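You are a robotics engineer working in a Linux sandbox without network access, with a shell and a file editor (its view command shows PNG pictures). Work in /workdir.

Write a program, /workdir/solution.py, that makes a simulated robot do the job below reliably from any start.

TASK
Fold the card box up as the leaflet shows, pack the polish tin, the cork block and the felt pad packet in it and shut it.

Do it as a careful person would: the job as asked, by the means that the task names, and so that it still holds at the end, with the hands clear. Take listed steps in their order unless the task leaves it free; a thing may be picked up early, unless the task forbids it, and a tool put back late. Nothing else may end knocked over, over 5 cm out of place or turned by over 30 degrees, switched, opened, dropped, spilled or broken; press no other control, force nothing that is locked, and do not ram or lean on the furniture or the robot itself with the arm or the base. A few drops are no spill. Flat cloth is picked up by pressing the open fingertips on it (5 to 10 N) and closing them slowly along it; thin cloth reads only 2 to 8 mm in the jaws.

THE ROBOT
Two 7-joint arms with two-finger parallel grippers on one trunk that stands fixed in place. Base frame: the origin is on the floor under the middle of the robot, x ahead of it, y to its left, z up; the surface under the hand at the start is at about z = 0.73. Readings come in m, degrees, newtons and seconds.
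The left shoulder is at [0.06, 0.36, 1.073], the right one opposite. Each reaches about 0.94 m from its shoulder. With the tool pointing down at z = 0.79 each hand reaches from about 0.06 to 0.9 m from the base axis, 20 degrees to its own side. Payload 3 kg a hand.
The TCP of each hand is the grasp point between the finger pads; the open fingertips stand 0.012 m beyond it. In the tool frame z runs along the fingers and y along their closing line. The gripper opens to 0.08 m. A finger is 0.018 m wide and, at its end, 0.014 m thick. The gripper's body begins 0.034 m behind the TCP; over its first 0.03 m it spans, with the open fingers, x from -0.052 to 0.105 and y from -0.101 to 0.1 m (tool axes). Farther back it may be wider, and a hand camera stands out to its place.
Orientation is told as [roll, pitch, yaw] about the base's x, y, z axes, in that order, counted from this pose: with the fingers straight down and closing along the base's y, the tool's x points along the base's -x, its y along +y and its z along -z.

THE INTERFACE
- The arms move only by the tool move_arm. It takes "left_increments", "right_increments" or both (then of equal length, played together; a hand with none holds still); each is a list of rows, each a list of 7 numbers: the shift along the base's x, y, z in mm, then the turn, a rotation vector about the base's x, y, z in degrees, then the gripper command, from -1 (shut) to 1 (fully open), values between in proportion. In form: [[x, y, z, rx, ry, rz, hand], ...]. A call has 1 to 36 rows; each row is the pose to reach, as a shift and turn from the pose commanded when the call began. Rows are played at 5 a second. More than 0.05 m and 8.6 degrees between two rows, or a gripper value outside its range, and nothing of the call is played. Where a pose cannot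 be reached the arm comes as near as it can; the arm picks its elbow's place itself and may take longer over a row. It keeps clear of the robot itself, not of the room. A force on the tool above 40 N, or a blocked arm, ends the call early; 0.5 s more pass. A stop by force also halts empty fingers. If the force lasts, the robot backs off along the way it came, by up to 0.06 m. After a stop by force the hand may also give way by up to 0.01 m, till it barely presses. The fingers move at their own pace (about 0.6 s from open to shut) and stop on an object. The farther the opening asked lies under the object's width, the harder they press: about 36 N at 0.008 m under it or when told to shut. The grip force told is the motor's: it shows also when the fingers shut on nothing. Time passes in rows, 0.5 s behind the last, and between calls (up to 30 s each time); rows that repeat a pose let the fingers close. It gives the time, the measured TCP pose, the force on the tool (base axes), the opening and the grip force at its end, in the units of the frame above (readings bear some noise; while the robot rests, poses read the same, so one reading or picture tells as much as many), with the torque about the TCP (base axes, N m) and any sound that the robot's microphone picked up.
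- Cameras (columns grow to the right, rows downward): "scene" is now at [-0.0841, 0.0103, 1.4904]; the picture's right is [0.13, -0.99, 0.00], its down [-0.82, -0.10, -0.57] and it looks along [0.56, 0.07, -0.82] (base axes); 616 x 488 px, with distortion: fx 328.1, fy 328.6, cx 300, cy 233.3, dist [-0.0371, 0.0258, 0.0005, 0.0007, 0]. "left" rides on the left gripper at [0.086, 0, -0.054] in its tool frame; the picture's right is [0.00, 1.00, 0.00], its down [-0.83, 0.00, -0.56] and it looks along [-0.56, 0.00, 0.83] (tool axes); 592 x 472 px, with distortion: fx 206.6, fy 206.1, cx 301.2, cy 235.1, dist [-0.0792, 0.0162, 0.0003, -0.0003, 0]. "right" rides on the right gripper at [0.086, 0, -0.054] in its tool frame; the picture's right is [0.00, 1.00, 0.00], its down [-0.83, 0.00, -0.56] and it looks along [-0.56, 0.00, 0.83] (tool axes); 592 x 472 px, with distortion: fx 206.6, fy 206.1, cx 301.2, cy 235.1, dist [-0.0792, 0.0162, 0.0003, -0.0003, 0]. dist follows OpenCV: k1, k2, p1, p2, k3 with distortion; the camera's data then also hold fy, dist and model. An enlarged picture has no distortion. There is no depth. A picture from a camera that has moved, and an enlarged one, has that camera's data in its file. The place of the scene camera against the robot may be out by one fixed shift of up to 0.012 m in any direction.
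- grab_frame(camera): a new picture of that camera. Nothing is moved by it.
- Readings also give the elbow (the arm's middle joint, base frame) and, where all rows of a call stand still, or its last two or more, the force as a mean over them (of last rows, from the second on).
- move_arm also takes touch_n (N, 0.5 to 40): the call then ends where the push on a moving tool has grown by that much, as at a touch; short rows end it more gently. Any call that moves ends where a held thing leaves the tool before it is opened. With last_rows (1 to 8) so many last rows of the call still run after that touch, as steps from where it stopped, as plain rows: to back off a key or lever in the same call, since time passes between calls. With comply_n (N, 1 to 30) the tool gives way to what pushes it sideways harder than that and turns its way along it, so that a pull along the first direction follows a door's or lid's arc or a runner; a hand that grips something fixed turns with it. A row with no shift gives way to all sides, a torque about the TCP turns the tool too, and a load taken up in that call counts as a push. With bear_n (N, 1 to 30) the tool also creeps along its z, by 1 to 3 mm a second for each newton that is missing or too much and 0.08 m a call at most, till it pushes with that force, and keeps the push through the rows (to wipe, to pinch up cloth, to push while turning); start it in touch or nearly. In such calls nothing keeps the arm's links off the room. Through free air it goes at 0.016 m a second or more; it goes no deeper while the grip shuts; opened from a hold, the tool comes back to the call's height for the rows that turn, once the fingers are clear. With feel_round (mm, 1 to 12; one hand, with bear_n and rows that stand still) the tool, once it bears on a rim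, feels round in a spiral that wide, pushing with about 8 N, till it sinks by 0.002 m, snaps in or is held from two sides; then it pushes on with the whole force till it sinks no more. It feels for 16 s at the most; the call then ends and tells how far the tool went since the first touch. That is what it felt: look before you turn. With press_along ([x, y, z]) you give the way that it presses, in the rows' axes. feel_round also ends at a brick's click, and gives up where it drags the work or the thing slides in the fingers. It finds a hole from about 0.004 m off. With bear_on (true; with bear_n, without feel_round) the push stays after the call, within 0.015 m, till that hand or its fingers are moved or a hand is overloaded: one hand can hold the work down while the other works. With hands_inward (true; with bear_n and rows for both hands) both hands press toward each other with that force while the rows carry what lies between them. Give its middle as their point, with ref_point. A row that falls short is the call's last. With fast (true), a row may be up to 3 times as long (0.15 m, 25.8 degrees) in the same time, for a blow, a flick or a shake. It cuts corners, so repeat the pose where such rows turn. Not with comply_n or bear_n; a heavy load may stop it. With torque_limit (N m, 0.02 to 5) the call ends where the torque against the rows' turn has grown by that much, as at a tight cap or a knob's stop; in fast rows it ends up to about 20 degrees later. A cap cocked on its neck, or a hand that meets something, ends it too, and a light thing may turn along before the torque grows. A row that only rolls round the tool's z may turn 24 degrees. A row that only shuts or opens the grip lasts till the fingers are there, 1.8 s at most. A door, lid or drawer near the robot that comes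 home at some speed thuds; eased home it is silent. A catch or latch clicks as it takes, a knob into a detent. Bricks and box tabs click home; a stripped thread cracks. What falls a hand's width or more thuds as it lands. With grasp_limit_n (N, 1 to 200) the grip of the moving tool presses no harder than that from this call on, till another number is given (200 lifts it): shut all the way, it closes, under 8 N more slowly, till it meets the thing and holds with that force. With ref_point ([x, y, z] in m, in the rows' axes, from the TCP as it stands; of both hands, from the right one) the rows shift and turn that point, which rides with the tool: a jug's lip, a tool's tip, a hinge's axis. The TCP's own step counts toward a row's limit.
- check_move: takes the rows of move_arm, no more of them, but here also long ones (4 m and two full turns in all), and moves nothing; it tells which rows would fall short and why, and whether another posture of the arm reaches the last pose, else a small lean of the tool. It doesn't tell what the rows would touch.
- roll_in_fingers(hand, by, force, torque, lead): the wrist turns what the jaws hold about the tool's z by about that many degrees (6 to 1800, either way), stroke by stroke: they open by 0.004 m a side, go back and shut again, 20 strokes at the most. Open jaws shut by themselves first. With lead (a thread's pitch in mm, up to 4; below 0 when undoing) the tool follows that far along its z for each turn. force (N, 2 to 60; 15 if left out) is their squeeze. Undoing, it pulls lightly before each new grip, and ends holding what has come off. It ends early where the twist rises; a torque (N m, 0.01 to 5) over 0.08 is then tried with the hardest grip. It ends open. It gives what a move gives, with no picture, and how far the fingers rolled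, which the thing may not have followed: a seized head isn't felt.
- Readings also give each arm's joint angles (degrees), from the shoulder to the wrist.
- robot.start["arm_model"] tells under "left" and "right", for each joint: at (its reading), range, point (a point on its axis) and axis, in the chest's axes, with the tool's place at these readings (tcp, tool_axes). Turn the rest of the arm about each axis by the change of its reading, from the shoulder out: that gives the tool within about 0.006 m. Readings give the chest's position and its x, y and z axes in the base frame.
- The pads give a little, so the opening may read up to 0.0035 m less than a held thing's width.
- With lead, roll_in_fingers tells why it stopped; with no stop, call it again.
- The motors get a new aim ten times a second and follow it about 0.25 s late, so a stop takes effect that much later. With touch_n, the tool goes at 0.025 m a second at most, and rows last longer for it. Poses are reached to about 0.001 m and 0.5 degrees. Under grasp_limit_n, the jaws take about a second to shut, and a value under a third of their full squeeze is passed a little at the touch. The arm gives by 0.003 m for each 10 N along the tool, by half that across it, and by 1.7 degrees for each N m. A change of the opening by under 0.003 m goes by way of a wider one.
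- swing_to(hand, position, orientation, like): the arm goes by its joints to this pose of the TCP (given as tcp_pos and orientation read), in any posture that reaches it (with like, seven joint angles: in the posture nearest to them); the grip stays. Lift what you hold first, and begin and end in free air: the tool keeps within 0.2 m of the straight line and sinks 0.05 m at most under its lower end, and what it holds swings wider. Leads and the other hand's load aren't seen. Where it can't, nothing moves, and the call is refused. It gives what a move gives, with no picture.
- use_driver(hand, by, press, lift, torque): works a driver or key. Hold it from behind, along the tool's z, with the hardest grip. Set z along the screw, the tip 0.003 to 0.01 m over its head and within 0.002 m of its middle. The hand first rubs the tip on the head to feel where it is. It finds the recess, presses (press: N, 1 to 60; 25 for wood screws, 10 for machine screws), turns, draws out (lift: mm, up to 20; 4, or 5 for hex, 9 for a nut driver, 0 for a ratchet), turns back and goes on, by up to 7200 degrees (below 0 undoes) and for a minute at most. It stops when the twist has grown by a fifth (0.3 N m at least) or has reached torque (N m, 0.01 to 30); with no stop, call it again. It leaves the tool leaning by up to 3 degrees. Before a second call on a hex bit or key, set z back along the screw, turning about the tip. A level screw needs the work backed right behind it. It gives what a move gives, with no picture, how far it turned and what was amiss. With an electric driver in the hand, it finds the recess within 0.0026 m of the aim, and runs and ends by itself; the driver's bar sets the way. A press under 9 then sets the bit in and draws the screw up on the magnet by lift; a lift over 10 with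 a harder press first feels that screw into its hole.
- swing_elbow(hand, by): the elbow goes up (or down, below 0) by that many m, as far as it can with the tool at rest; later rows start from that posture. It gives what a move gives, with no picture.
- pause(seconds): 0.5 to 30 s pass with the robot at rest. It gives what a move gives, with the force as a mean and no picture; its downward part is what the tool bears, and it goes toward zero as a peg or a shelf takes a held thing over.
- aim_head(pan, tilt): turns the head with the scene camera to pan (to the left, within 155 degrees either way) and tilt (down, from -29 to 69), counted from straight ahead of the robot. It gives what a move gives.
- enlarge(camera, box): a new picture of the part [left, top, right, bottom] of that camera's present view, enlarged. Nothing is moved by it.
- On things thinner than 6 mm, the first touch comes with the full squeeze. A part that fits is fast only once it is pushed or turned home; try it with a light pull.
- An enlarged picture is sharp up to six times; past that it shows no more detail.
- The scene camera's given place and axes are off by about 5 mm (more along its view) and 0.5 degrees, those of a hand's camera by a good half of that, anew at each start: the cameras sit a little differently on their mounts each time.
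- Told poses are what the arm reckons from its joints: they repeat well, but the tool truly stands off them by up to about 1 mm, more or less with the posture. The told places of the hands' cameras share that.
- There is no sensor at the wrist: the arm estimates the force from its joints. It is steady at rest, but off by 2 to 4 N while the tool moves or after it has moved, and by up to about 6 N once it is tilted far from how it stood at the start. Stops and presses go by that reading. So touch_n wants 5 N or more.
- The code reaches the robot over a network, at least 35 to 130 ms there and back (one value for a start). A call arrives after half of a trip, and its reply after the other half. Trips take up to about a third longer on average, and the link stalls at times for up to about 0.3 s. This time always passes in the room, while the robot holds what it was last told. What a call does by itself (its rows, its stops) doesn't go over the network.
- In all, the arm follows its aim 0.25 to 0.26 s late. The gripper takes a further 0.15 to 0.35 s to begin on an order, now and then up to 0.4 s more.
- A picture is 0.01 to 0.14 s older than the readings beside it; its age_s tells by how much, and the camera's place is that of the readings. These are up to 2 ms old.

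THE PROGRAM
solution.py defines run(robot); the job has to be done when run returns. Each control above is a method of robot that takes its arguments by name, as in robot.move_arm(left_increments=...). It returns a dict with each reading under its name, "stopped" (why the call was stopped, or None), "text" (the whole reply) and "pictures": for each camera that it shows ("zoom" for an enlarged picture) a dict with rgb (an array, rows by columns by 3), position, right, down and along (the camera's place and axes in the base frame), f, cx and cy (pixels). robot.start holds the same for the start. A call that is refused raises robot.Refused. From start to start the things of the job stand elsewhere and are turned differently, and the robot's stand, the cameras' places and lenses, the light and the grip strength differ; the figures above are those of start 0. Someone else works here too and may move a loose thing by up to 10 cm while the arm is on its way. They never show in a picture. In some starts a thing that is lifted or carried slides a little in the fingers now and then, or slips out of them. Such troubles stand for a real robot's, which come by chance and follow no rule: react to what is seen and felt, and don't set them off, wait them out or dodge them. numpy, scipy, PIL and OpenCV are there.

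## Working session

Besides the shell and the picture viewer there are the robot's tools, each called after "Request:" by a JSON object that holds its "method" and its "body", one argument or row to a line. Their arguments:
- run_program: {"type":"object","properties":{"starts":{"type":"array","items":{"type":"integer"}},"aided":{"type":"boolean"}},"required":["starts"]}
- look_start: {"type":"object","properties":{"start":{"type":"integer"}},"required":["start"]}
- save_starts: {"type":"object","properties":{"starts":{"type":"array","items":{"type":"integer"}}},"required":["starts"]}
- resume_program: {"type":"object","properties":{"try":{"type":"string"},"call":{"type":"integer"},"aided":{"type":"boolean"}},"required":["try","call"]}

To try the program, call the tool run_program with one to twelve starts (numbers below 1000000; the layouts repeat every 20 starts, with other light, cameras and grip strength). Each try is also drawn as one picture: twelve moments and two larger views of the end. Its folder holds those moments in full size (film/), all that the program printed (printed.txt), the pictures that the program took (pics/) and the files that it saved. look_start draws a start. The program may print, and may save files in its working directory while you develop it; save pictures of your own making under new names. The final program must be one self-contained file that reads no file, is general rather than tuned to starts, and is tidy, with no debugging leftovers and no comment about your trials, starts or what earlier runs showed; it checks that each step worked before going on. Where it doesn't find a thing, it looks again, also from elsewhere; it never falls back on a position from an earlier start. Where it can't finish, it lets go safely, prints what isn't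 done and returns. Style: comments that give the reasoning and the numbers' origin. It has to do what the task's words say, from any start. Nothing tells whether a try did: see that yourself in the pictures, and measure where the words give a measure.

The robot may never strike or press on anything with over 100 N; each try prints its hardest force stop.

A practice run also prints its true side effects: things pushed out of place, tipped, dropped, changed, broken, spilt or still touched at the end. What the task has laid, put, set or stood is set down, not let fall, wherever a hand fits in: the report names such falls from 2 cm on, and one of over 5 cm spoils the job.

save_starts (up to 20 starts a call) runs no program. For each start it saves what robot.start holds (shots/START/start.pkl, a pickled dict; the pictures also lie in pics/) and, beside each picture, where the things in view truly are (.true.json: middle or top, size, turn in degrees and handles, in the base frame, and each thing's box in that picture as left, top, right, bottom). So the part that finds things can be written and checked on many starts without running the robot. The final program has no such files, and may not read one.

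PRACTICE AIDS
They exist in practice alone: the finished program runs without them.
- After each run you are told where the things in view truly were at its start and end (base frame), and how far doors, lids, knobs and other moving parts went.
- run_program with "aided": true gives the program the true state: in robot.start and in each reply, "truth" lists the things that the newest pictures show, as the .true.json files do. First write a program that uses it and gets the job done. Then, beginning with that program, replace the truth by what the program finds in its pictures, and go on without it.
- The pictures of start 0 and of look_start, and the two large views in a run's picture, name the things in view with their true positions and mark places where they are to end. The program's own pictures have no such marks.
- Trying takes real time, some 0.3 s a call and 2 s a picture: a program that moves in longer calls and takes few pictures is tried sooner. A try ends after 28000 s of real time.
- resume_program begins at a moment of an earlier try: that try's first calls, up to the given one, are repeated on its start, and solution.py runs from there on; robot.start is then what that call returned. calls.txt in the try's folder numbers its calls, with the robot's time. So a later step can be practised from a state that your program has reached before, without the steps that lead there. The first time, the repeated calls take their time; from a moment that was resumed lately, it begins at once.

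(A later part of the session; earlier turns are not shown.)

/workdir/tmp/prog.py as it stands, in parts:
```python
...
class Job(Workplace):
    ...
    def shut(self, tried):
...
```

View /workdir/runs/055_start115/film.png

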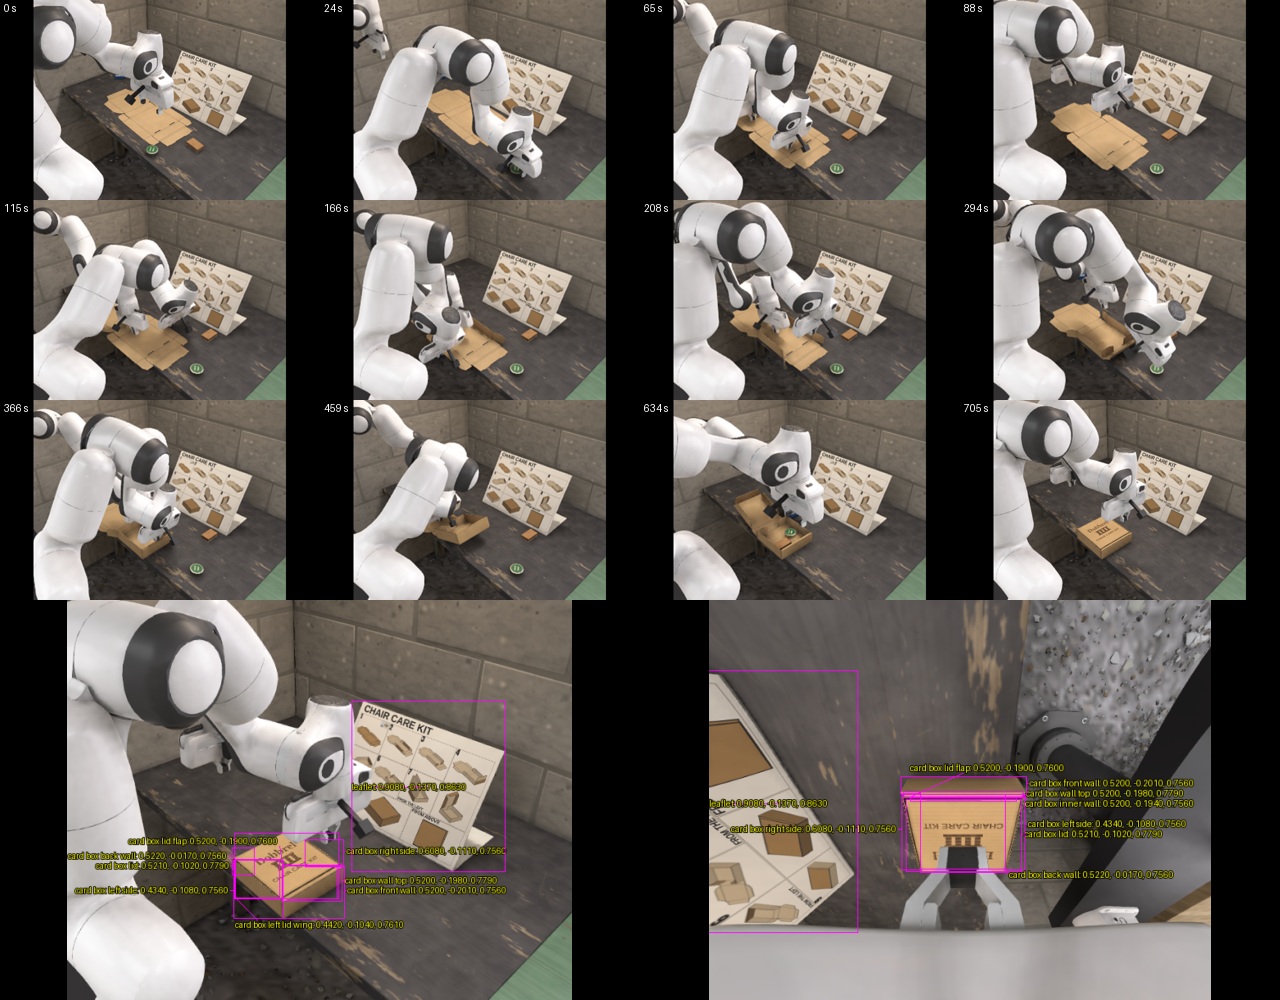

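```bash
cd /workdir; cmp solution.py runs/055_start115/solution.py && echo same; for s in 112 115 117; do echo == $s; cat runs/055_start$s/printed.txt | tail -25; ls runs/055_start$s/pics | grep png | tail -22 | tr '\n' ' '; tail -5 runs/055_start$s/calls.txt; done
```

```text
same
== 112
The box is folded, packed and shut.
202_left.png 203_right.png 237_left.png 238_right.png 258_left.png 259_right.png 276_left.png 277_right.png 333_left.png 334_right.png 340_right.png 349_right.png 353_right.png 363_right.png 368_left.png 377_left.png 381_left.png 392_left.png 395_left.png 396_right.png 423_left.png 424_right.png 371 674.7 s swing_to
372 675.4 s move_arm
373 678.0 s swing_to
374 678.0 s grab_frame
375 678.2 s grab_frame
== 115
Moving the felt pad packet: stopped in row 33 (left hand): the held thing left the tool; the commanded pose is now the measured one
The box is folded, packed and shut.
243_right.png 263_left.png 264_right.png 281_left.png 282_right.png 336_left.png 337_right.png 343_right.png 352_right.png 356_right.png 366_right.png 371_left.png 382_left.png 384_right.png 386_right.png 388_right.png 393_left.png 403_left.png 406_left.png 407_right.png 432_left.png 433_right.png 380 701.8 s swing_to
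381 702.6 s move_arm
382 704.8 s swing_to
383 704.9 s grab_frame
384 705.0 s grab_frame
== 117
Moving the cork block: stopped in row 9 (right hand): the held thing left the tool; the commanded pose is now the measured one
The box is folded, packed and shut.
206_left.png 207_right.png 231_left.png 232_right.png 267_left.png 268_right.png 287_left.png 288_right.png 305_left.png 306_right.png 361_left.png 362_right.png 367_right.png 377_right.png 381_right.png 391_right.png 396_left.png 405_left.png 409_left.png 410_right.png 435_left.png 436_right.png 382 685.5 s swing_to
383 686.2 s move_arm
384 688.6 s swing_to
385 688.6 s grab_frame
386 688.8 s grab_frame
```

```bash
cd /workdir; cat > /tmp/sheet.py <<'E'
import glob,os,sys
from PIL import Image,ImageDraw
def sheet(dirs,out,k):
    ims=[]
    for d in dirs:
        fs=sorted(glob.glob(d+'/pics/*.png'))
        f=fs[k]
        im=Image.open(f).convert('RGB').resize((444,354))
        ImageDraw.Draw(im).text((4,4),d.split('start')[1]+' '+os.path.basename(f),fill=(255,255,0))
        ims.append(im)
    S=Image.new('RGB',(444*4,354*((len(ims)+3)//4)))
    for i,im in enumerate(ims): S.paste(im,(444*(i%4),354*(i//4)))
    S.save(out)
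dirs=sorted(glob.glob('runs/'+sys.argv[1]+'_start*'))
sheet(dirs,'/tmp/contents.png',-3)
sheet(dirs,'/tmp/shut.png',-1)
E
python3 /tmp/sheet.py 055
```

```text
(no output)
```

View /tmp/contents.png

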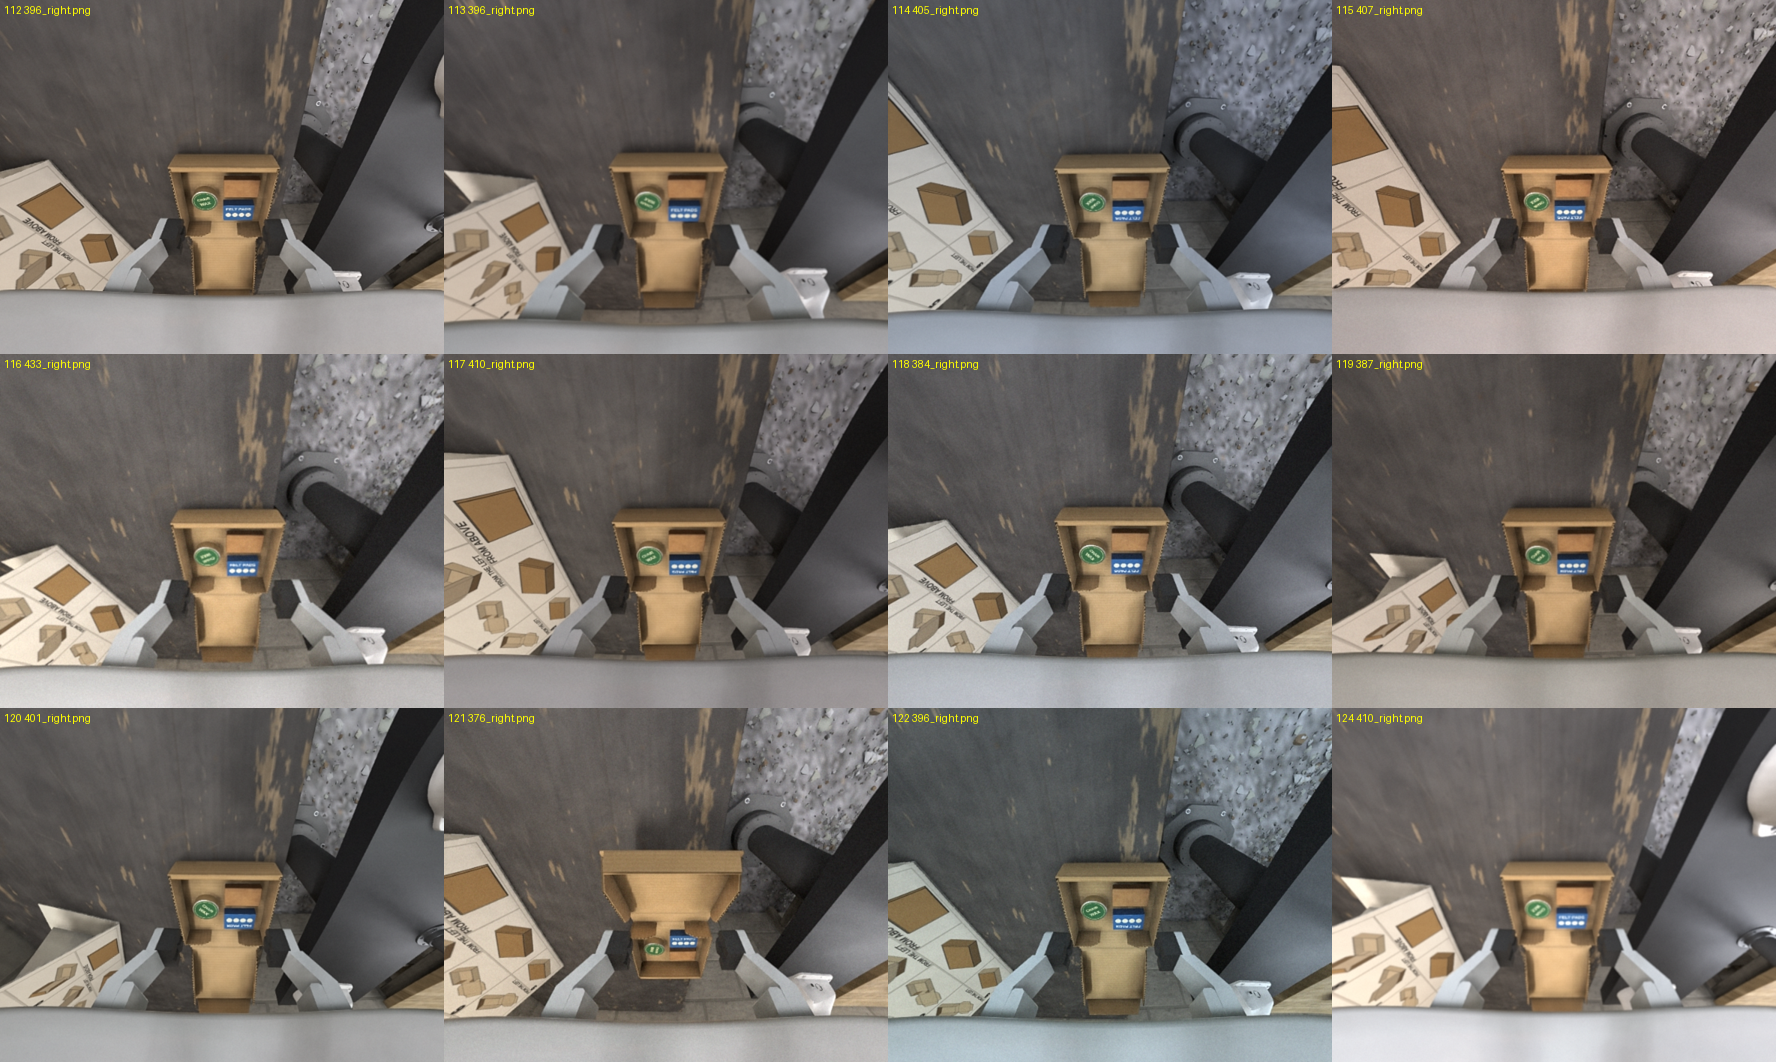

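View /tmp/shut.png

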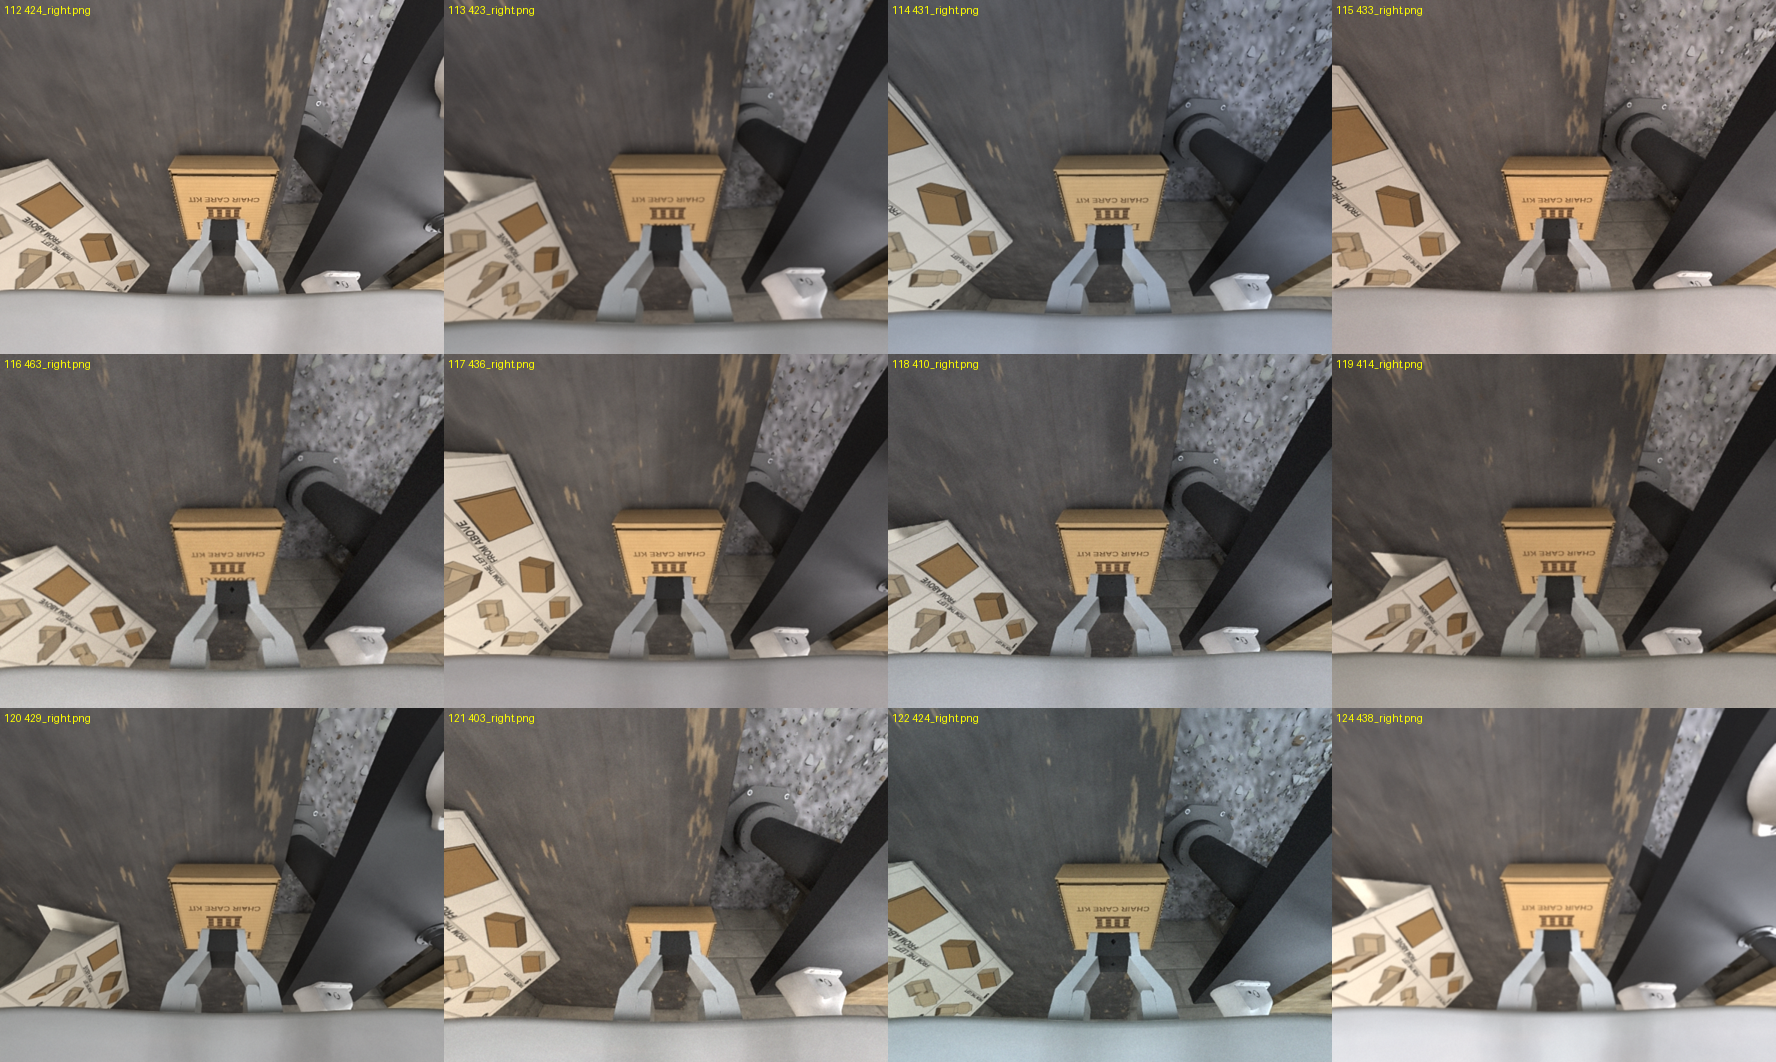

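Request:
{"method": "run_program", "body": {
  "starts": [123,125,126,127,128,129,130,131]
}}

```text
start 123: the program ran to its end; ended at 687 s after 369 calls; force stops 1, the hardest at 40 N; side effects: none; picture: runs/056_start123/film.png
truly, at the start (base frame, m): card box middle [0.663, 0.166, 0.731], turned 136.0 degrees; polish tin middle [0.759, -0.364, 0.74], turned 7.0 degrees; card box inside top [0.661, 0.165, 0.733], turned 136.0 degrees; cork block middle [0.691, -0.082, 0.739], turned -74.0 degrees; felt pad packet middle [0.696, 0.508, 0.74], turned 81.0 degrees; card box right side middle [0.583, 0.243, 0.731], turned to 0.0 degrees (shut 90.0, open 0.0); card box right back ear middle [0.503, 0.159, 0.731], turned to 0.0 degrees (shut 90.0, open 0.0); card box right front ear middle [0.664, 0.328, 0.731], turned to -0.0 degrees (shut 90.0, open 0.0); card box back wall middle [0.583, 0.082, 0.731], turned to -0.0 degrees (shut 90.0, open 0.0); card box right lid wing middle [0.431, 0.07, 0.731], turned to 0.0 degrees (shut 90.0, open 0.0); card box left lid wing middle [0.577, -0.069, 0.731], turned to 0.0 degrees (shut 90.0, open 0.0); card box front wall middle [0.743, 0.25, 0.731], turned to -0.0 degrees (shut 90.0, open 0.0); card box lid middle [0.506, 0.002, 0.731], turned to 0.0 degrees (shut 90.0, open 0.0); card box wall top middle [0.761, 0.27, 0.731], turned to -0.0 degrees (shut 90.0, open 0.0); card box inner wall middle [0.78, 0.289, 0.731], turned to 0.0 degrees (shut 90.0, open 0.0); card box left back ear middle [0.663, 0.007, 0.731], turned to 0.0 degrees (shut 90.0, open 0.0)
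truly, at the end (base frame, m): card box middle [0.53, 0.103, 0.731], turned 179.0 degrees; card box inside top [0.53, 0.101, 0.733], turned 179.0 degrees; card box wall top middle [0.531, 0.192, 0.779], turned to 91.6 degrees (shut 90.0, open 0.0); card box lid flap middle [0.531, 0.183, 0.759], turned to 86.8 degrees (shut 90.0, open 0.0); card box front wall middle [0.531, 0.195, 0.756], turned to 89.4 degrees (shut 90.0, open 0.0); card box inner wall middle [0.531, 0.188, 0.756], turned to 87.6 degrees (shut 90.0, open 0.0); card box lid middle [0.529, 0.096, 0.779], turned to 92.9 degrees (shut 90.0, open 0.0); card box back wall middle [0.528, 0.01, 0.756], turned to 87.4 degrees (shut 90.0, open 0.0); card box left side middle [0.616, 0.102, 0.756], turned to 89.4 degrees (shut 90.0, open 0.0); card box right side middle [0.443, 0.104, 0.756], turned to 89.4 degrees (shut 90.0, open 0.0)
truly, parts that move: card box right side turns from 90 (shut) to 0 (open) degrees: 0 at the start, -0.7 to 156.2 on the way, 89.4 at the end; card box right back ear turns from 90 (shut) to 0 (open) degrees: 0 at the start, -63.3 to 159.3 on the way, 89.4 at the end; card box right front ear turns from 90 (shut) to 0 (open) degrees: -0 at the start, -63.3 to 150.7 on the way, 89.6 at the end; card box back wall turns from 90 (shut) to 0 (open) degrees: -0 at the start, -0.4 to 87.4 on the way, 87.4 at the end; card box right lid wing turns from 90 (shut) to 0 (open) degrees: 0 at the start, 0 to 168.5 on the way, 97.5 at the end; card box left lid wing turns from 90 (shut) to 0 (open) degrees: 0 at the start, 0 to 169.3 on the way, 98.1 at the end; card box front wall turns from 90 (shut) to 0 (open) degrees: -0 at the start, -0 to 90.6 on the way, 89.4 at the end; card box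 lid turns from 90 (shut) to 0 (open) degrees: 0 at the start, -1.3 to 92.9 on the way, 92.9 at the end
The box is folded, packed and shut.

start 125: the program ran to its end; ended at 621 s after 345 calls; force stops 0; side effects: none; picture: runs/056_start125/film.png
truly, at the start (base frame, m): card box middle [0.418, -0.078, 0.731], turned 10.0 degrees; polish tin middle [0.473, -0.332, 0.74], turned -46.0 degrees; card box inside top [0.417, -0.077, 0.733], turned 10.0 degrees; cork block middle [0.675, -0.256, 0.739], turned -119.0 degrees; felt pad packet middle [0.55, 0.378, 0.74], turned 74.0 degrees; leaflet middle [0.769, 0.06, 0.863], turned -86.0 degrees; card box inner wall middle [0.448, -0.246, 0.731], turned to 0.0 degrees (shut 90.0, open 0.0); card box wall top middle [0.443, -0.219, 0.731], turned to -0.0 degrees (shut 90.0, open 0.0); card box right front ear middle [0.547, -0.175, 0.731], turned to -0.0 degrees (shut 90.0, open 0.0); card box front wall middle [0.438, -0.192, 0.731], turned to -0.0 degrees (shut 90.0, open 0.0); card box right back ear middle [0.506, 0.054, 0.731], turned to 0.0 degrees (shut 90.0, open 0.0); card box right lid wing middle [0.476, 0.165, 0.731], turned to 0.0 degrees (shut 90.0, open 0.0); card box right side middle [0.527, -0.059, 0.731], turned to 0.0 degrees (shut 90.0, open 0.0); card box left front ear middle [0.33, -0.213, 0.731], turned to -0.0 degrees (shut 90.0, open 0.0); card box back wall middle [0.397, 0.036, 0.731], turned to -0.0 degrees (shut 90.0, open 0.0); card box lid middle [0.378, 0.144, 0.731], turned to 0.0 degrees (shut 90.0, open 0.0)
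truly, at the end (base frame, m): card box middle [0.406, -0.112, 0.731], turned 1.0 degrees; card box wall top middle [0.408, -0.201, 0.779], turned to 92.1 degrees (shut 90.0, open 0.0); card box front wall middle [0.408, -0.204, 0.756], turned to 89.4 degrees (shut 90.0, open 0.0); card box lid flap middle [0.408, -0.193, 0.758], turned to 86.5 degrees (shut 90.0, open 0.0); card box inner wall middle [0.408, -0.197, 0.756], turned to 87.0 degrees (shut 90.0, open 0.0); card box lid middle [0.406, -0.105, 0.779], turned to 93.2 degrees (shut 90.0, open 0.0); card box back wall middle [0.404, -0.02, 0.756], turned to 87.4 degrees (shut 90.0, open 0.0); card box left lid wing middle [0.326, -0.11, 0.76], turned to 98.3 degrees (shut 90.0, open 0.0); card box left side middle [0.319, -0.114, 0.756], turned to 89.5 degrees (shut 90.0, open 0.0); card box right side middle [0.493, -0.111, 0.756], turned to 89.4 degrees (shut 90.0, open 0.0); leaflet middle [0.769, 0.06, 0.863], turned -86.0 degrees
truly, parts that move: card box inner wall turns from 90 (shut) to 0 (open) degrees: 0 at the start, 0 to 104.1 on the way, 87 at the end; card box wall top turns from 90 (shut) to 0 (open) degrees: -0 at the start, -0 to 97.7 on the way, 92.1 at the end; card box right front ear turns from 90 (shut) to 0 (open) degrees: -0 at the start, -68 to 145.8 on the way, 89.6 at the end; card box front wall turns from 90 (shut) to 0 (open) degrees: -0 at the start, -0 to 90.5 on the way, 89.4 at the end; card box right back ear turns from 90 (shut) to 0 (open) degrees: 0 at the start, -68 to 157.6 on the way, 89.4 at the end; card box right lid wing turns from 90 (shut) to 0 (open) degrees: 0 at the start, 0 to 170.7 on the way, 98.9 at the end; card box right side turns from 90 (shut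) to 0 (open) degrees: 0 at the start, 0 to 157.7 on the way, 89.4 at the end; card box left front ear turns from 90 (shut) to 0 (open) degrees: -0 at the start, -68.3 to 146.7 on the way, 89.6 at the end
The box is folded, packed and shut.

start 126: the program ran to its end; ended at 664 s after 374 calls; force stops 1, the hardest at 40 N; side effects: none; picture: runs/056_start126/film.png
truly, at the start (base frame, m): card box middle [0.549, 0.036, 0.731], turned -175.0 degrees; polish tin middle [0.398, -0.281, 0.74], turned 103.0 degrees; card box inside top [0.549, 0.034, 0.733], turned -175.0 degrees; cork block middle [0.441, -0.44, 0.739], turned -145.0 degrees; felt pad packet middle [0.419, 0.342, 0.74], turned -155.0 degrees; card box lid flap middle [0.579, -0.295, 0.731], turned to 0.0 degrees (shut 90.0, open 0.0); card box lid middle [0.569, -0.189, 0.731], turned to 0.0 degrees (shut 90.0, open 0.0); card box left lid wing middle [0.67, -0.183, 0.731], turned to 0.0 degrees (shut 90.0, open 0.0); card box right lid wing middle [0.469, -0.202, 0.731], turned to 0.0 degrees (shut 90.0, open 0.0); leaflet middle [0.823, 0.077, 0.863], turned -70.0 degrees; card box left front ear middle [0.648, 0.163, 0.731], turned to -0.0 degrees (shut 90.0, open 0.0); card box back wall middle [0.559, -0.079, 0.731], turned to -0.0 degrees (shut 90.0, open 0.0); card box wall top middle [0.536, 0.179, 0.731], turned to -0.0 degrees (shut 90.0, open 0.0); card box front wall middle [0.538, 0.151, 0.731], turned to -0.0 degrees (shut 90.0, open 0.0); card box inner wall middle [0.534, 0.205, 0.731], turned to 0.0 degrees (shut 90.0, open 0.0); card box left back ear middle [0.669, -0.069, 0.731], turned to 0.0 degrees (shut 90.0, open 0.0)
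truly, at the end (base frame, m): card box middle [0.393, 0.11, 0.731], turned -179.0 degrees; card box inside top [0.393, 0.108, 0.733], turned -179.0 degrees; card box wall top middle [0.391, 0.198, 0.779], turned to 93.6 degrees (shut 90.0, open 0.0); card box lid flap middle [0.391, 0.19, 0.76], turned to 87.0 degrees (shut 90.0, open 0.0); card box front wall middle [0.391, 0.202, 0.756], turned to 89.4 degrees (shut 90.0, open 0.0); card box inner wall middle [0.391, 0.195, 0.755], turned to 85.6 degrees (shut 90.0, open 0.0); card box lid middle [0.393, 0.103, 0.779], turned to 92.6 degrees (shut 90.0, open 0.0); card box back wall middle [0.394, 0.017, 0.756], turned to 87.4 degrees (shut 90.0, open 0.0); card box right lid wing middle [0.313, 0.104, 0.761], turned to 98.6 degrees (shut 90.0, open 0.0); card box right side middle [0.306, 0.108, 0.756], turned to 89.9 degrees (shut 90.0, open 0.0); card box left side middle [0.479, 0.111, 0.756], turned to 89.8 degrees (shut 90.0, open 0.0)
truly, parts that move: card box lid flap turns from 90 (shut) to 0 (open) degrees: 0 at the start, 0 to 128.9 on the way, 87 at the end; card box lid turns from 90 (shut) to 0 (open) degrees: 0 at the start, -1.4 to 92.6 on the way, 92.6 at the end; card box left lid wing turns from 90 (shut) to 0 (open) degrees: 0 at the start, 0 to 170.6 on the way, 98.9 at the end; card box right lid wing turns from 90 (shut) to 0 (open) degrees: 0 at the start, -0.4 to 170 on the way, 98.6 at the end; card box left front ear turns from 90 (shut) to 0 (open) degrees: -0 at the start, -66.3 to 145.7 on the way, 89.6 at the end; card box back wall turns from 90 (shut) to 0 (open) degrees: -0 at the start, -0.3 to 87.4 on the way, 87.4 at the end; card box wall top turns from 90 (shut) to 0 (open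) degrees: -0 at the start, -0 to 98.1 on the way, 93.6 at the end; card box front wall turns from 90 (shut) to 0 (open) degrees: -0 at the start, -0 to 90.6 on the way, 89.4 at the end
The box is folded, packed and shut.

start 127: the program ran to its end; ended at 678 s after 392 calls; force stops 0; side effects: none; picture: runs/056_start127/film.png
truly, at the start (base frame, m): card box middle [0.607, -0.049, 0.731], turned 12.0 degrees; polish tin middle [0.553, -0.335, 0.74], turned 38.0 degrees; card box inside top [0.607, -0.047, 0.733], turned 12.0 degrees; cork block middle [0.62, -0.426, 0.739], turned 32.0 degrees; felt pad packet middle [0.653, 0.343, 0.74], turned -75.0 degrees; card box lid middle [0.561, 0.173, 0.731], turned to 0.0 degrees (shut 90.0, open 0.0); card box right lid wing middle [0.659, 0.196, 0.731], turned to 0.0 degrees (shut 90.0, open 0.0); card box lid flap middle [0.54, 0.276, 0.731], turned to 0.0 degrees (shut 90.0, open 0.0); card box left lid wing middle [0.462, 0.155, 0.731], turned to 0.0 degrees (shut 90.0, open 0.0); card box back wall middle [0.584, 0.064, 0.731], turned to -0.0 degrees (shut 90.0, open 0.0); card box inner wall middle [0.642, -0.215, 0.731], turned to 0.0 degrees (shut 90.0, open 0.0); card box right back ear middle [0.692, 0.086, 0.731], turned to 0.0 degrees (shut 90.0, open 0.0); card box wall top middle [0.636, -0.189, 0.731], turned to -0.0 degrees (shut 90.0, open 0.0); card box left back ear middle [0.476, 0.042, 0.731], turned to 0.0 degrees (shut 90.0, open 0.0); card box left front ear middle [0.523, -0.186, 0.731], turned to -0.0 degrees (shut 90.0, open 0.0); card box front wall middle [0.631, -0.162, 0.731], turned to -0.0 degrees (shut 90.0, open 0.0)
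truly, at the end (base frame, m): card box middle [0.493, -0.103, 0.731], turned 1.0 degrees; card box wall top middle [0.494, -0.192, 0.779], turned to 92.8 degrees (shut 90.0, open 0.0); card box front wall middle [0.494, -0.195, 0.756], turned to 89.4 degrees (shut 90.0, open 0.0); card box lid flap middle [0.494, -0.184, 0.759], turned to 86.7 degrees (shut 90.0, open 0.0); card box inner wall middle [0.494, -0.188, 0.756], turned to 86.4 degrees (shut 90.0, open 0.0); card box lid middle [0.493, -0.096, 0.779], turned to 92.9 degrees (shut 90.0, open 0.0); card box back wall middle [0.492, -0.011, 0.756], turned to 87.4 degrees (shut 90.0, open 0.0); card box left side middle [0.406, -0.104, 0.756], turned to 89.5 degrees (shut 90.0, open 0.0); card box right side middle [0.58, -0.102, 0.756], turned to 89.5 degrees (shut 90.0, open 0.0); leaflet middle [0.905, 0.06, 0.863], turned -71.0 degrees
truly, parts that move: card box lid turns from 90 (shut) to 0 (open) degrees: 0 at the start, -1.8 to 92.9 on the way, 92.9 at the end; card box right lid wing turns from 90 (shut) to 0 (open) degrees: 0 at the start, 0 to 170.3 on the way, 98.7 at the end; card box lid flap turns from 90 (shut) to 0 (open) degrees: 0 at the start, 0 to 129.9 on the way, 86.7 at the end; card box left lid wing turns from 90 (shut) to 0 (open) degrees: 0 at the start, -0.1 to 168.4 on the way, 97.5 at the end; card box back wall turns from 90 (shut) to 0 (open) degrees: -0 at the start, -0.5 to 87.4 on the way, 87.4 at the end; card box inner wall turns from 90 (shut) to 0 (open) degrees: 0 at the start, -1.3 to 105.5 on the way, 86.4 at the end; card box right back ear turns from 90 (shut) to 0 (open) degrees: 0 at the start, -61.3 to 157.6 on the way, 89.5 at the end; card box wall top turns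 from 90 (shut) to 0 (open) degrees: -0 at the start, -0 to 97.2 on the way, 92.8 at the end
The box is folded, packed and shut.

start 128: the program ran to its end; ended at 616 s after 335 calls; force stops 0; side effects: none; picture: runs/056_start128/film.png
truly, at the start (base frame, m): card box middle [0.583, -0.083, 0.731], turned -11.0 degrees; polish tin middle [0.458, -0.388, 0.74], turned -171.0 degrees; card box inside top [0.584, -0.081, 0.733], turned -11.0 degrees; cork block middle [0.392, -0.18, 0.739], turned 84.0 degrees; felt pad packet middle [0.63, 0.411, 0.74], turned -66.0 degrees; card box lid middle [0.626, 0.14, 0.731], turned to 0.0 degrees (shut 90.0, open 0.0); card box left lid wing middle [0.527, 0.161, 0.731], turned to 0.0 degrees (shut 90.0, open 0.0); card box lid flap middle [0.645, 0.244, 0.731], turned to 0.0 degrees (shut 90.0, open 0.0); card box right lid wing middle [0.725, 0.124, 0.731], turned to 0.0 degrees (shut 90.0, open 0.0); card box back wall middle [0.605, 0.031, 0.731], turned to 0.0 degrees (shut 90.0, open 0.0); card box left back ear middle [0.496, 0.051, 0.731], turned to 0.0 degrees (shut 90.0, open 0.0); leaflet middle [0.86, 0.164, 0.863], turned -73.0 degrees; card box right back ear middle [0.713, 0.01, 0.731], turned to 0.0 degrees (shut 90.0, open 0.0); card box inner wall middle [0.552, -0.25, 0.731], turned to 0.0 degrees (shut 90.0, open 0.0); card box wall top middle [0.557, -0.223, 0.731], turned to 0.0 degrees (shut 90.0, open 0.0); card box front wall middle [0.562, -0.197, 0.731], turned to 0.0 degrees (shut 90.0, open 0.0)
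truly, at the end (base frame, m): card box middle [0.486, -0.1, 0.731], turned -2.0 degrees; card box wall top middle [0.483, -0.189, 0.779], turned to 91.5 degrees (shut 90.0, open 0.0); card box front wall middle [0.483, -0.192, 0.756], turned to 89.4 degrees (shut 90.0, open 0.0); card box lid flap middle [0.483, -0.181, 0.758], turned to 86.6 degrees (shut 90.0, open 0.0); card box inner wall middle [0.483, -0.185, 0.756], turned to 87.6 degrees (shut 90.0, open 0.0); card box lid middle [0.487, -0.093, 0.779], turned to 93.1 degrees (shut 90.0, open 0.0); card box back wall middle [0.49, -0.008, 0.756], turned to 87.4 degrees (shut 90.0, open 0.0); card box left side middle [0.4, -0.097, 0.756], turned to 89.3 degrees (shut 90.0, open 0.0); card box right side middle [0.573, -0.104, 0.756], turned to 89.4 degrees (shut 90.0, open 0.0); leaflet middle [0.86, 0.164, 0.863], turned -73.0 degrees
truly, parts that move: card box lid turns from 90 (shut) to 0 (open) degrees: 0 at the start, -1.7 to 93.1 on the way, 93.1 at the end; card box left lid wing turns from 90 (shut) to 0 (open) degrees: 0 at the start, 0 to 168.8 on the way, 97.8 at the end; card box lid flap turns from 90 (shut) to 0 (open) degrees: 0 at the start, 0 to 132.1 on the way, 86.6 at the end; card box right lid wing turns from 90 (shut) to 0 (open) degrees: 0 at the start, 0 to 171.2 on the way, 99.1 at the end; card box back wall turns from 90 (shut) to 0 (open) degrees: 0 at the start, -0.2 to 90.6 on the way, 87.4 at the end; card box left back ear turns from 90 (shut) to 0 (open) degrees: 0 at the start, -64.7 to 158.2 on the way, 89.4 at the end; card box right back ear turns from 90 (shut) to 0 (open) degrees: 0 at the start, -46.7 to 158.5 on the way, 89.4 at the end; card box inner wall turns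 from 90 (shut) to 0 (open) degrees: 0 at the start, -1.2 to 105.6 on the way, 87.6 at the end
The box is folded, packed and shut.

start 129: the program ran to its end; ended at 678 s after 386 calls; force stops 1, the hardest at 40 N; side effects: none; picture: runs/056_start129/film.png
truly, at the start (base frame, m): card box middle [0.615, 0.016, 0.731], turned -3.0 degrees; polish tin middle [0.522, -0.345, 0.74], turned 100.0 degrees; card box inside top [0.615, 0.018, 0.733], turned -3.0 degrees; cork block middle [0.689, -0.266, 0.739], turned -52.0 degrees; felt pad packet middle [0.489, 0.36, 0.74], turned 45.0 degrees; card box left back ear middle [0.51, 0.136, 0.731], turned to 0.0 degrees (shut 90.0, open 0.0); card box left lid wing middle [0.525, 0.25, 0.731], turned to 0.0 degrees (shut 90.0, open 0.0); card box back wall middle [0.62, 0.132, 0.731], turned to -0.0 degrees (shut 90.0, open 0.0); card box lid middle [0.625, 0.242, 0.731], turned to 0.0 degrees (shut 90.0, open 0.0); card box left front ear middle [0.499, -0.096, 0.731], turned to -0.0 degrees (shut 90.0, open 0.0); card box left side middle [0.505, 0.021, 0.731], turned to 0.0 degrees (shut 90.0, open 0.0); card box inner wall middle [0.608, -0.154, 0.731], turned to 0.0 degrees (shut 90.0, open 0.0); card box wall top middle [0.609, -0.127, 0.731], turned to -0.0 degrees (shut 90.0, open 0.0); card box front wall middle [0.61, -0.099, 0.731], turned to -0.0 degrees (shut 90.0, open 0.0); card box lid flap middle [0.63, 0.348, 0.731], turned to 0.0 degrees (shut 90.0, open 0.0); card box right back ear middle [0.731, 0.126, 0.731], turned to 0.0 degrees (shut 90.0, open 0.0)
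truly, at the end (base frame, m): card box wall top middle [0.524, -0.19, 0.779], turned to 91.1 degrees (shut 90.0, open 0.0); card box lid flap middle [0.524, -0.182, 0.76], turned to 87.2 degrees (shut 90.0, open 0.0); card box front wall middle [0.524, -0.194, 0.756], turned to 89.4 degrees (shut 90.0, open 0.0); card box inner wall middle [0.524, -0.186, 0.756], turned to 88.0 degrees (shut 90.0, open 0.0); card box lid middle [0.525, -0.095, 0.78], turned to 92.4 degrees (shut 90.0, open 0.0); card box back wall middle [0.526, -0.009, 0.756], turned to 87.4 degrees (shut 90.0, open 0.0); card box left lid wing middle [0.446, -0.097, 0.761], turned to 97.7 degrees (shut 90.0, open 0.0); card box left side middle [0.438, -0.1, 0.756], turned to 89.5 degrees (shut 90.0, open 0.0); card box right side middle [0.612, -0.103, 0.756], turned to 89.3 degrees (shut 90.0, open 0.0); leaflet middle [0.908, 0.072, 0.863], turned -84.0 degrees
truly, parts that move: card box left back ear turns from 90 (shut) to 0 (open) degrees: 0 at the start, -61.1 to 162 on the way, 89.6 at the end; card box left lid wing turns from 90 (shut) to 0 (open) degrees: 0 at the start, 0 to 168.4 on the way, 97.7 at the end; card box back wall turns from 90 (shut) to 0 (open) degrees: -0 at the start, -0.2 to 87.4 on the way, 87.4 at the end; card box lid turns from 90 (shut) to 0 (open) degrees: 0 at the start, -1.4 to 92.4 on the way, 92.4 at the end; card box left front ear turns from 90 (shut) to 0 (open) degrees: -0 at the start, -61.1 to 147.5 on the way, 89.6 at the end; card box left side turns from 90 (shut) to 0 (open) degrees: 0 at the start, 0 to 155.5 on the way, 89.5 at the end; card box inner wall turns from 90 (shut) to 0 (open) degrees: 0 at the start, -1.2 to 103.7 on the way,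 88 at the end; card box wall top turns from 90 (shut) to 0 (open) degrees: -0 at the start, -0 to 97.8 on the way, 91.1 at the end
The box is folded, packed and shut.

start 130: the program ran to its end; ended at 680 s after 398 calls; force stops 0; side effects: none; picture: runs/056_start130/film.png
truly, at the start (base frame, m): card box middle [0.698, -0.103, 0.731], turned 28.0 degrees; polish tin middle [0.643, -0.447, 0.74], turned -117.0 degrees; card box inside top [0.697, -0.101, 0.733], turned 28.0 degrees; cork block middle [0.519, -0.258, 0.739], turned 85.0 degrees; felt pad packet middle [0.642, 0.358, 0.74], turned -94.0 degrees; card box lid middle [0.59, 0.096, 0.731], turned to 0.0 degrees (shut 90.0, open 0.0); card box right lid wing middle [0.677, 0.147, 0.731], turned to 0.0 degrees (shut 90.0, open 0.0); card box lid flap middle [0.54, 0.19, 0.731], turned to 0.0 degrees (shut 90.0, open 0.0); card box left lid wing middle [0.5, 0.051, 0.731], turned to 0.0 degrees (shut 90.0, open 0.0); card box back wall middle [0.643, -0.001, 0.731], turned to -0.0 degrees (shut 90.0, open 0.0); card box right back ear middle [0.74, 0.051, 0.731], turned to 0.0 degrees (shut 90.0, open 0.0); card box left back ear middle [0.546, -0.054, 0.731], turned to 0.0 degrees (shut 90.0, open 0.0); card box left side middle [0.6, -0.155, 0.731], turned to 0.0 degrees (shut 90.0, open 0.0); card box right side middle [0.795, -0.05, 0.731], turned to 0.0 degrees (shut 90.0, open 0.0); card box left front ear middle [0.656, -0.259, 0.731], turned to -0.0 degrees (shut 90.0, open 0.0); leaflet middle [0.972, 0.002, 0.863], turned -85.0 degrees
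truly, at the end (base frame, m): card box middle [0.527, -0.097, 0.731], turned 0.0 degrees; card box wall top middle [0.527, -0.186, 0.779], turned to 90.7 degrees (shut 90.0, open 0.0); card box lid flap middle [0.527, -0.177, 0.76], turned to 87.0 degrees (shut 90.0, open 0.0); card box front wall middle [0.527, -0.189, 0.756], turned to 89.4 degrees (shut 90.0, open 0.0); card box inner wall middle [0.527, -0.182, 0.756], turned to 88.5 degrees (shut 90.0, open 0.0); card box lid middle [0.527, -0.09, 0.779], turned to 92.6 degrees (shut 90.0, open 0.0); card box back wall middle [0.528, -0.004, 0.756], turned to 87.4 degrees (shut 90.0, open 0.0); card box left side middle [0.44, -0.097, 0.756], turned to 89.4 degrees (shut 90.0, open 0.0); card box right side middle [0.614, -0.097, 0.756], turned to 89.2 degrees (shut 90.0, open 0.0)
truly, parts that move: card box lid turns from 90 (shut) to 0 (open) degrees: 0 at the start, -1.5 to 92.6 on the way, 92.6 at the end; card box right lid wing turns from 90 (shut) to 0 (open) degrees: 0 at the start, 0 to 170.6 on the way, 98.8 at the end; card box lid flap turns from 90 (shut) to 0 (open) degrees: 0 at the start, 0 to 131.6 on the way, 87 at the end; card box left lid wing turns from 90 (shut) to 0 (open) degrees: 0 at the start, -3.4 to 169.3 on the way, 98.1 at the end; card box back wall turns from 90 (shut) to 0 (open) degrees: -0 at the start, -0.2 to 87.4 on the way, 87.4 at the end; card box right back ear turns from 90 (shut) to 0 (open) degrees: 0 at the start, -48.5 to 156.7 on the way, 89.4 at the end; card box left back ear turns from 90 (shut) to 0 (open) degrees: 0 at the start, -61.1 to 161.1 on the way, 89.4 at the end; card box left side turns from 90 (shut) to 0 (open) degrees: 0 at the start, -1.3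 to 155.5 on the way, 89.4 at the end
The box is folded, packed and shut.

start 131: the program ran to its end; ended at 637 s after 349 calls; force stops 1, the hardest at 40 N; side effects: none; picture: runs/056_start131/film.png
truly, at the start (base frame, m): card box middle [0.567, -0.139, 0.731], turned -10.0 degrees; polish tin middle [0.474, -0.445, 0.74], turned -56.0 degrees; card box inside top [0.568, -0.138, 0.733], turned -10.0 degrees; cork block middle [0.409, -0.342, 0.739], turned 37.0 degrees; felt pad packet middle [0.51, 0.328, 0.74], turned 123.0 degrees; card box lid flap middle [0.624, 0.188, 0.731], turned to 0.0 degrees (shut 90.0, open 0.0); card box right lid wing middle [0.706, 0.069, 0.731], turned to 0.0 degrees (shut 90.0, open 0.0); card box lid middle [0.606, 0.083, 0.731], turned to 0.0 degrees (shut 90.0, open 0.0); card box left lid wing middle [0.508, 0.104, 0.731], turned to 0.0 degrees (shut 90.0, open 0.0); card box back wall middle [0.587, -0.025, 0.731], turned to -0.0 degrees (shut 90.0, open 0.0); card box right back ear middle [0.696, -0.045, 0.731], turned to 0.0 degrees (shut 90.0, open 0.0); card box left back ear middle [0.478, -0.007, 0.731], turned to 0.0 degrees (shut 90.0, open 0.0); card box inner wall middle [0.538, -0.307, 0.731], turned to 0.0 degrees (shut 90.0, open 0.0); leaflet middle [0.888, -0.104, 0.863], turned -82.0 degrees; card box wall top middle [0.543, -0.28, 0.731], turned to -0.0 degrees (shut 90.0, open 0.0); card box front wall middle [0.547, -0.253, 0.731], turned to -0.0 degrees (shut 90.0, open 0.0)
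truly, at the end (base frame, m): card box middle [0.503, -0.153, 0.731], turned -4.0 degrees; card box wall top middle [0.498, -0.241, 0.779], turned to 94.0 degrees (shut 90.0, open 0.0); card box lid flap middle [0.498, -0.233, 0.759], turned to 86.9 degrees (shut 90.0, open 0.0); card box front wall middle [0.497, -0.244, 0.756], turned to 89.4 degrees (shut 90.0, open 0.0); card box inner wall middle [0.498, -0.237, 0.755], turned to 85.1 degrees (shut 90.0, open 0.0); card box lid middle [0.503, -0.145, 0.779], turned to 92.7 degrees (shut 90.0, open 0.0); card box back wall middle [0.509, -0.06, 0.756], turned to 87.4 degrees (shut 90.0, open 0.0); card box left lid wing middle [0.424, -0.144, 0.761], turned to 97.3 degrees (shut 90.0, open 0.0); card box left side middle [0.416, -0.147, 0.756], turned to 89.7 degrees (shut 90.0, open 0.0); card box right side middle [0.589, -0.158, 0.756], turned to 89.7 degrees (shut 90.0, open 0.0); leaflet middle [0.888, -0.104, 0.863], turned -82.0 degrees
truly, parts that move: card box lid flap turns from 90 (shut) to 0 (open) degrees: 0 at the start, 0 to 132.5 on the way, 86.9 at the end; card box right lid wing turns from 90 (shut) to 0 (open) degrees: 0 at the start, 0 to 168.6 on the way, 97.7 at the end; card box lid turns from 90 (shut) to 0 (open) degrees: 0 at the start, -1.7 to 92.7 on the way, 92.7 at the end; card box left lid wing turns from 90 (shut) to 0 (open) degrees: 0 at the start, 0 to 167.6 on the way, 97.3 at the end; card box back wall turns from 90 (shut) to 0 (open) degrees: -0 at the start, -0.7 to 87.4 on the way, 87.4 at the end; card box right back ear turns from 90 (shut) to 0 (open) degrees: 0 at the start, -51.9 to 157.6 on the way, 89.4 at the end; card box left back ear turns from 90 (shut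) to 0 (open) degrees: 0 at the start, -65.6 to 159.9 on the way, 89.4 at the end; card box inner wall turns from 90 (shut) to 0 (open) degrees: 0 at the start, -1.3 to 106.3 on the way, 85.1 at the end
The box is folded, packed and shut.
```

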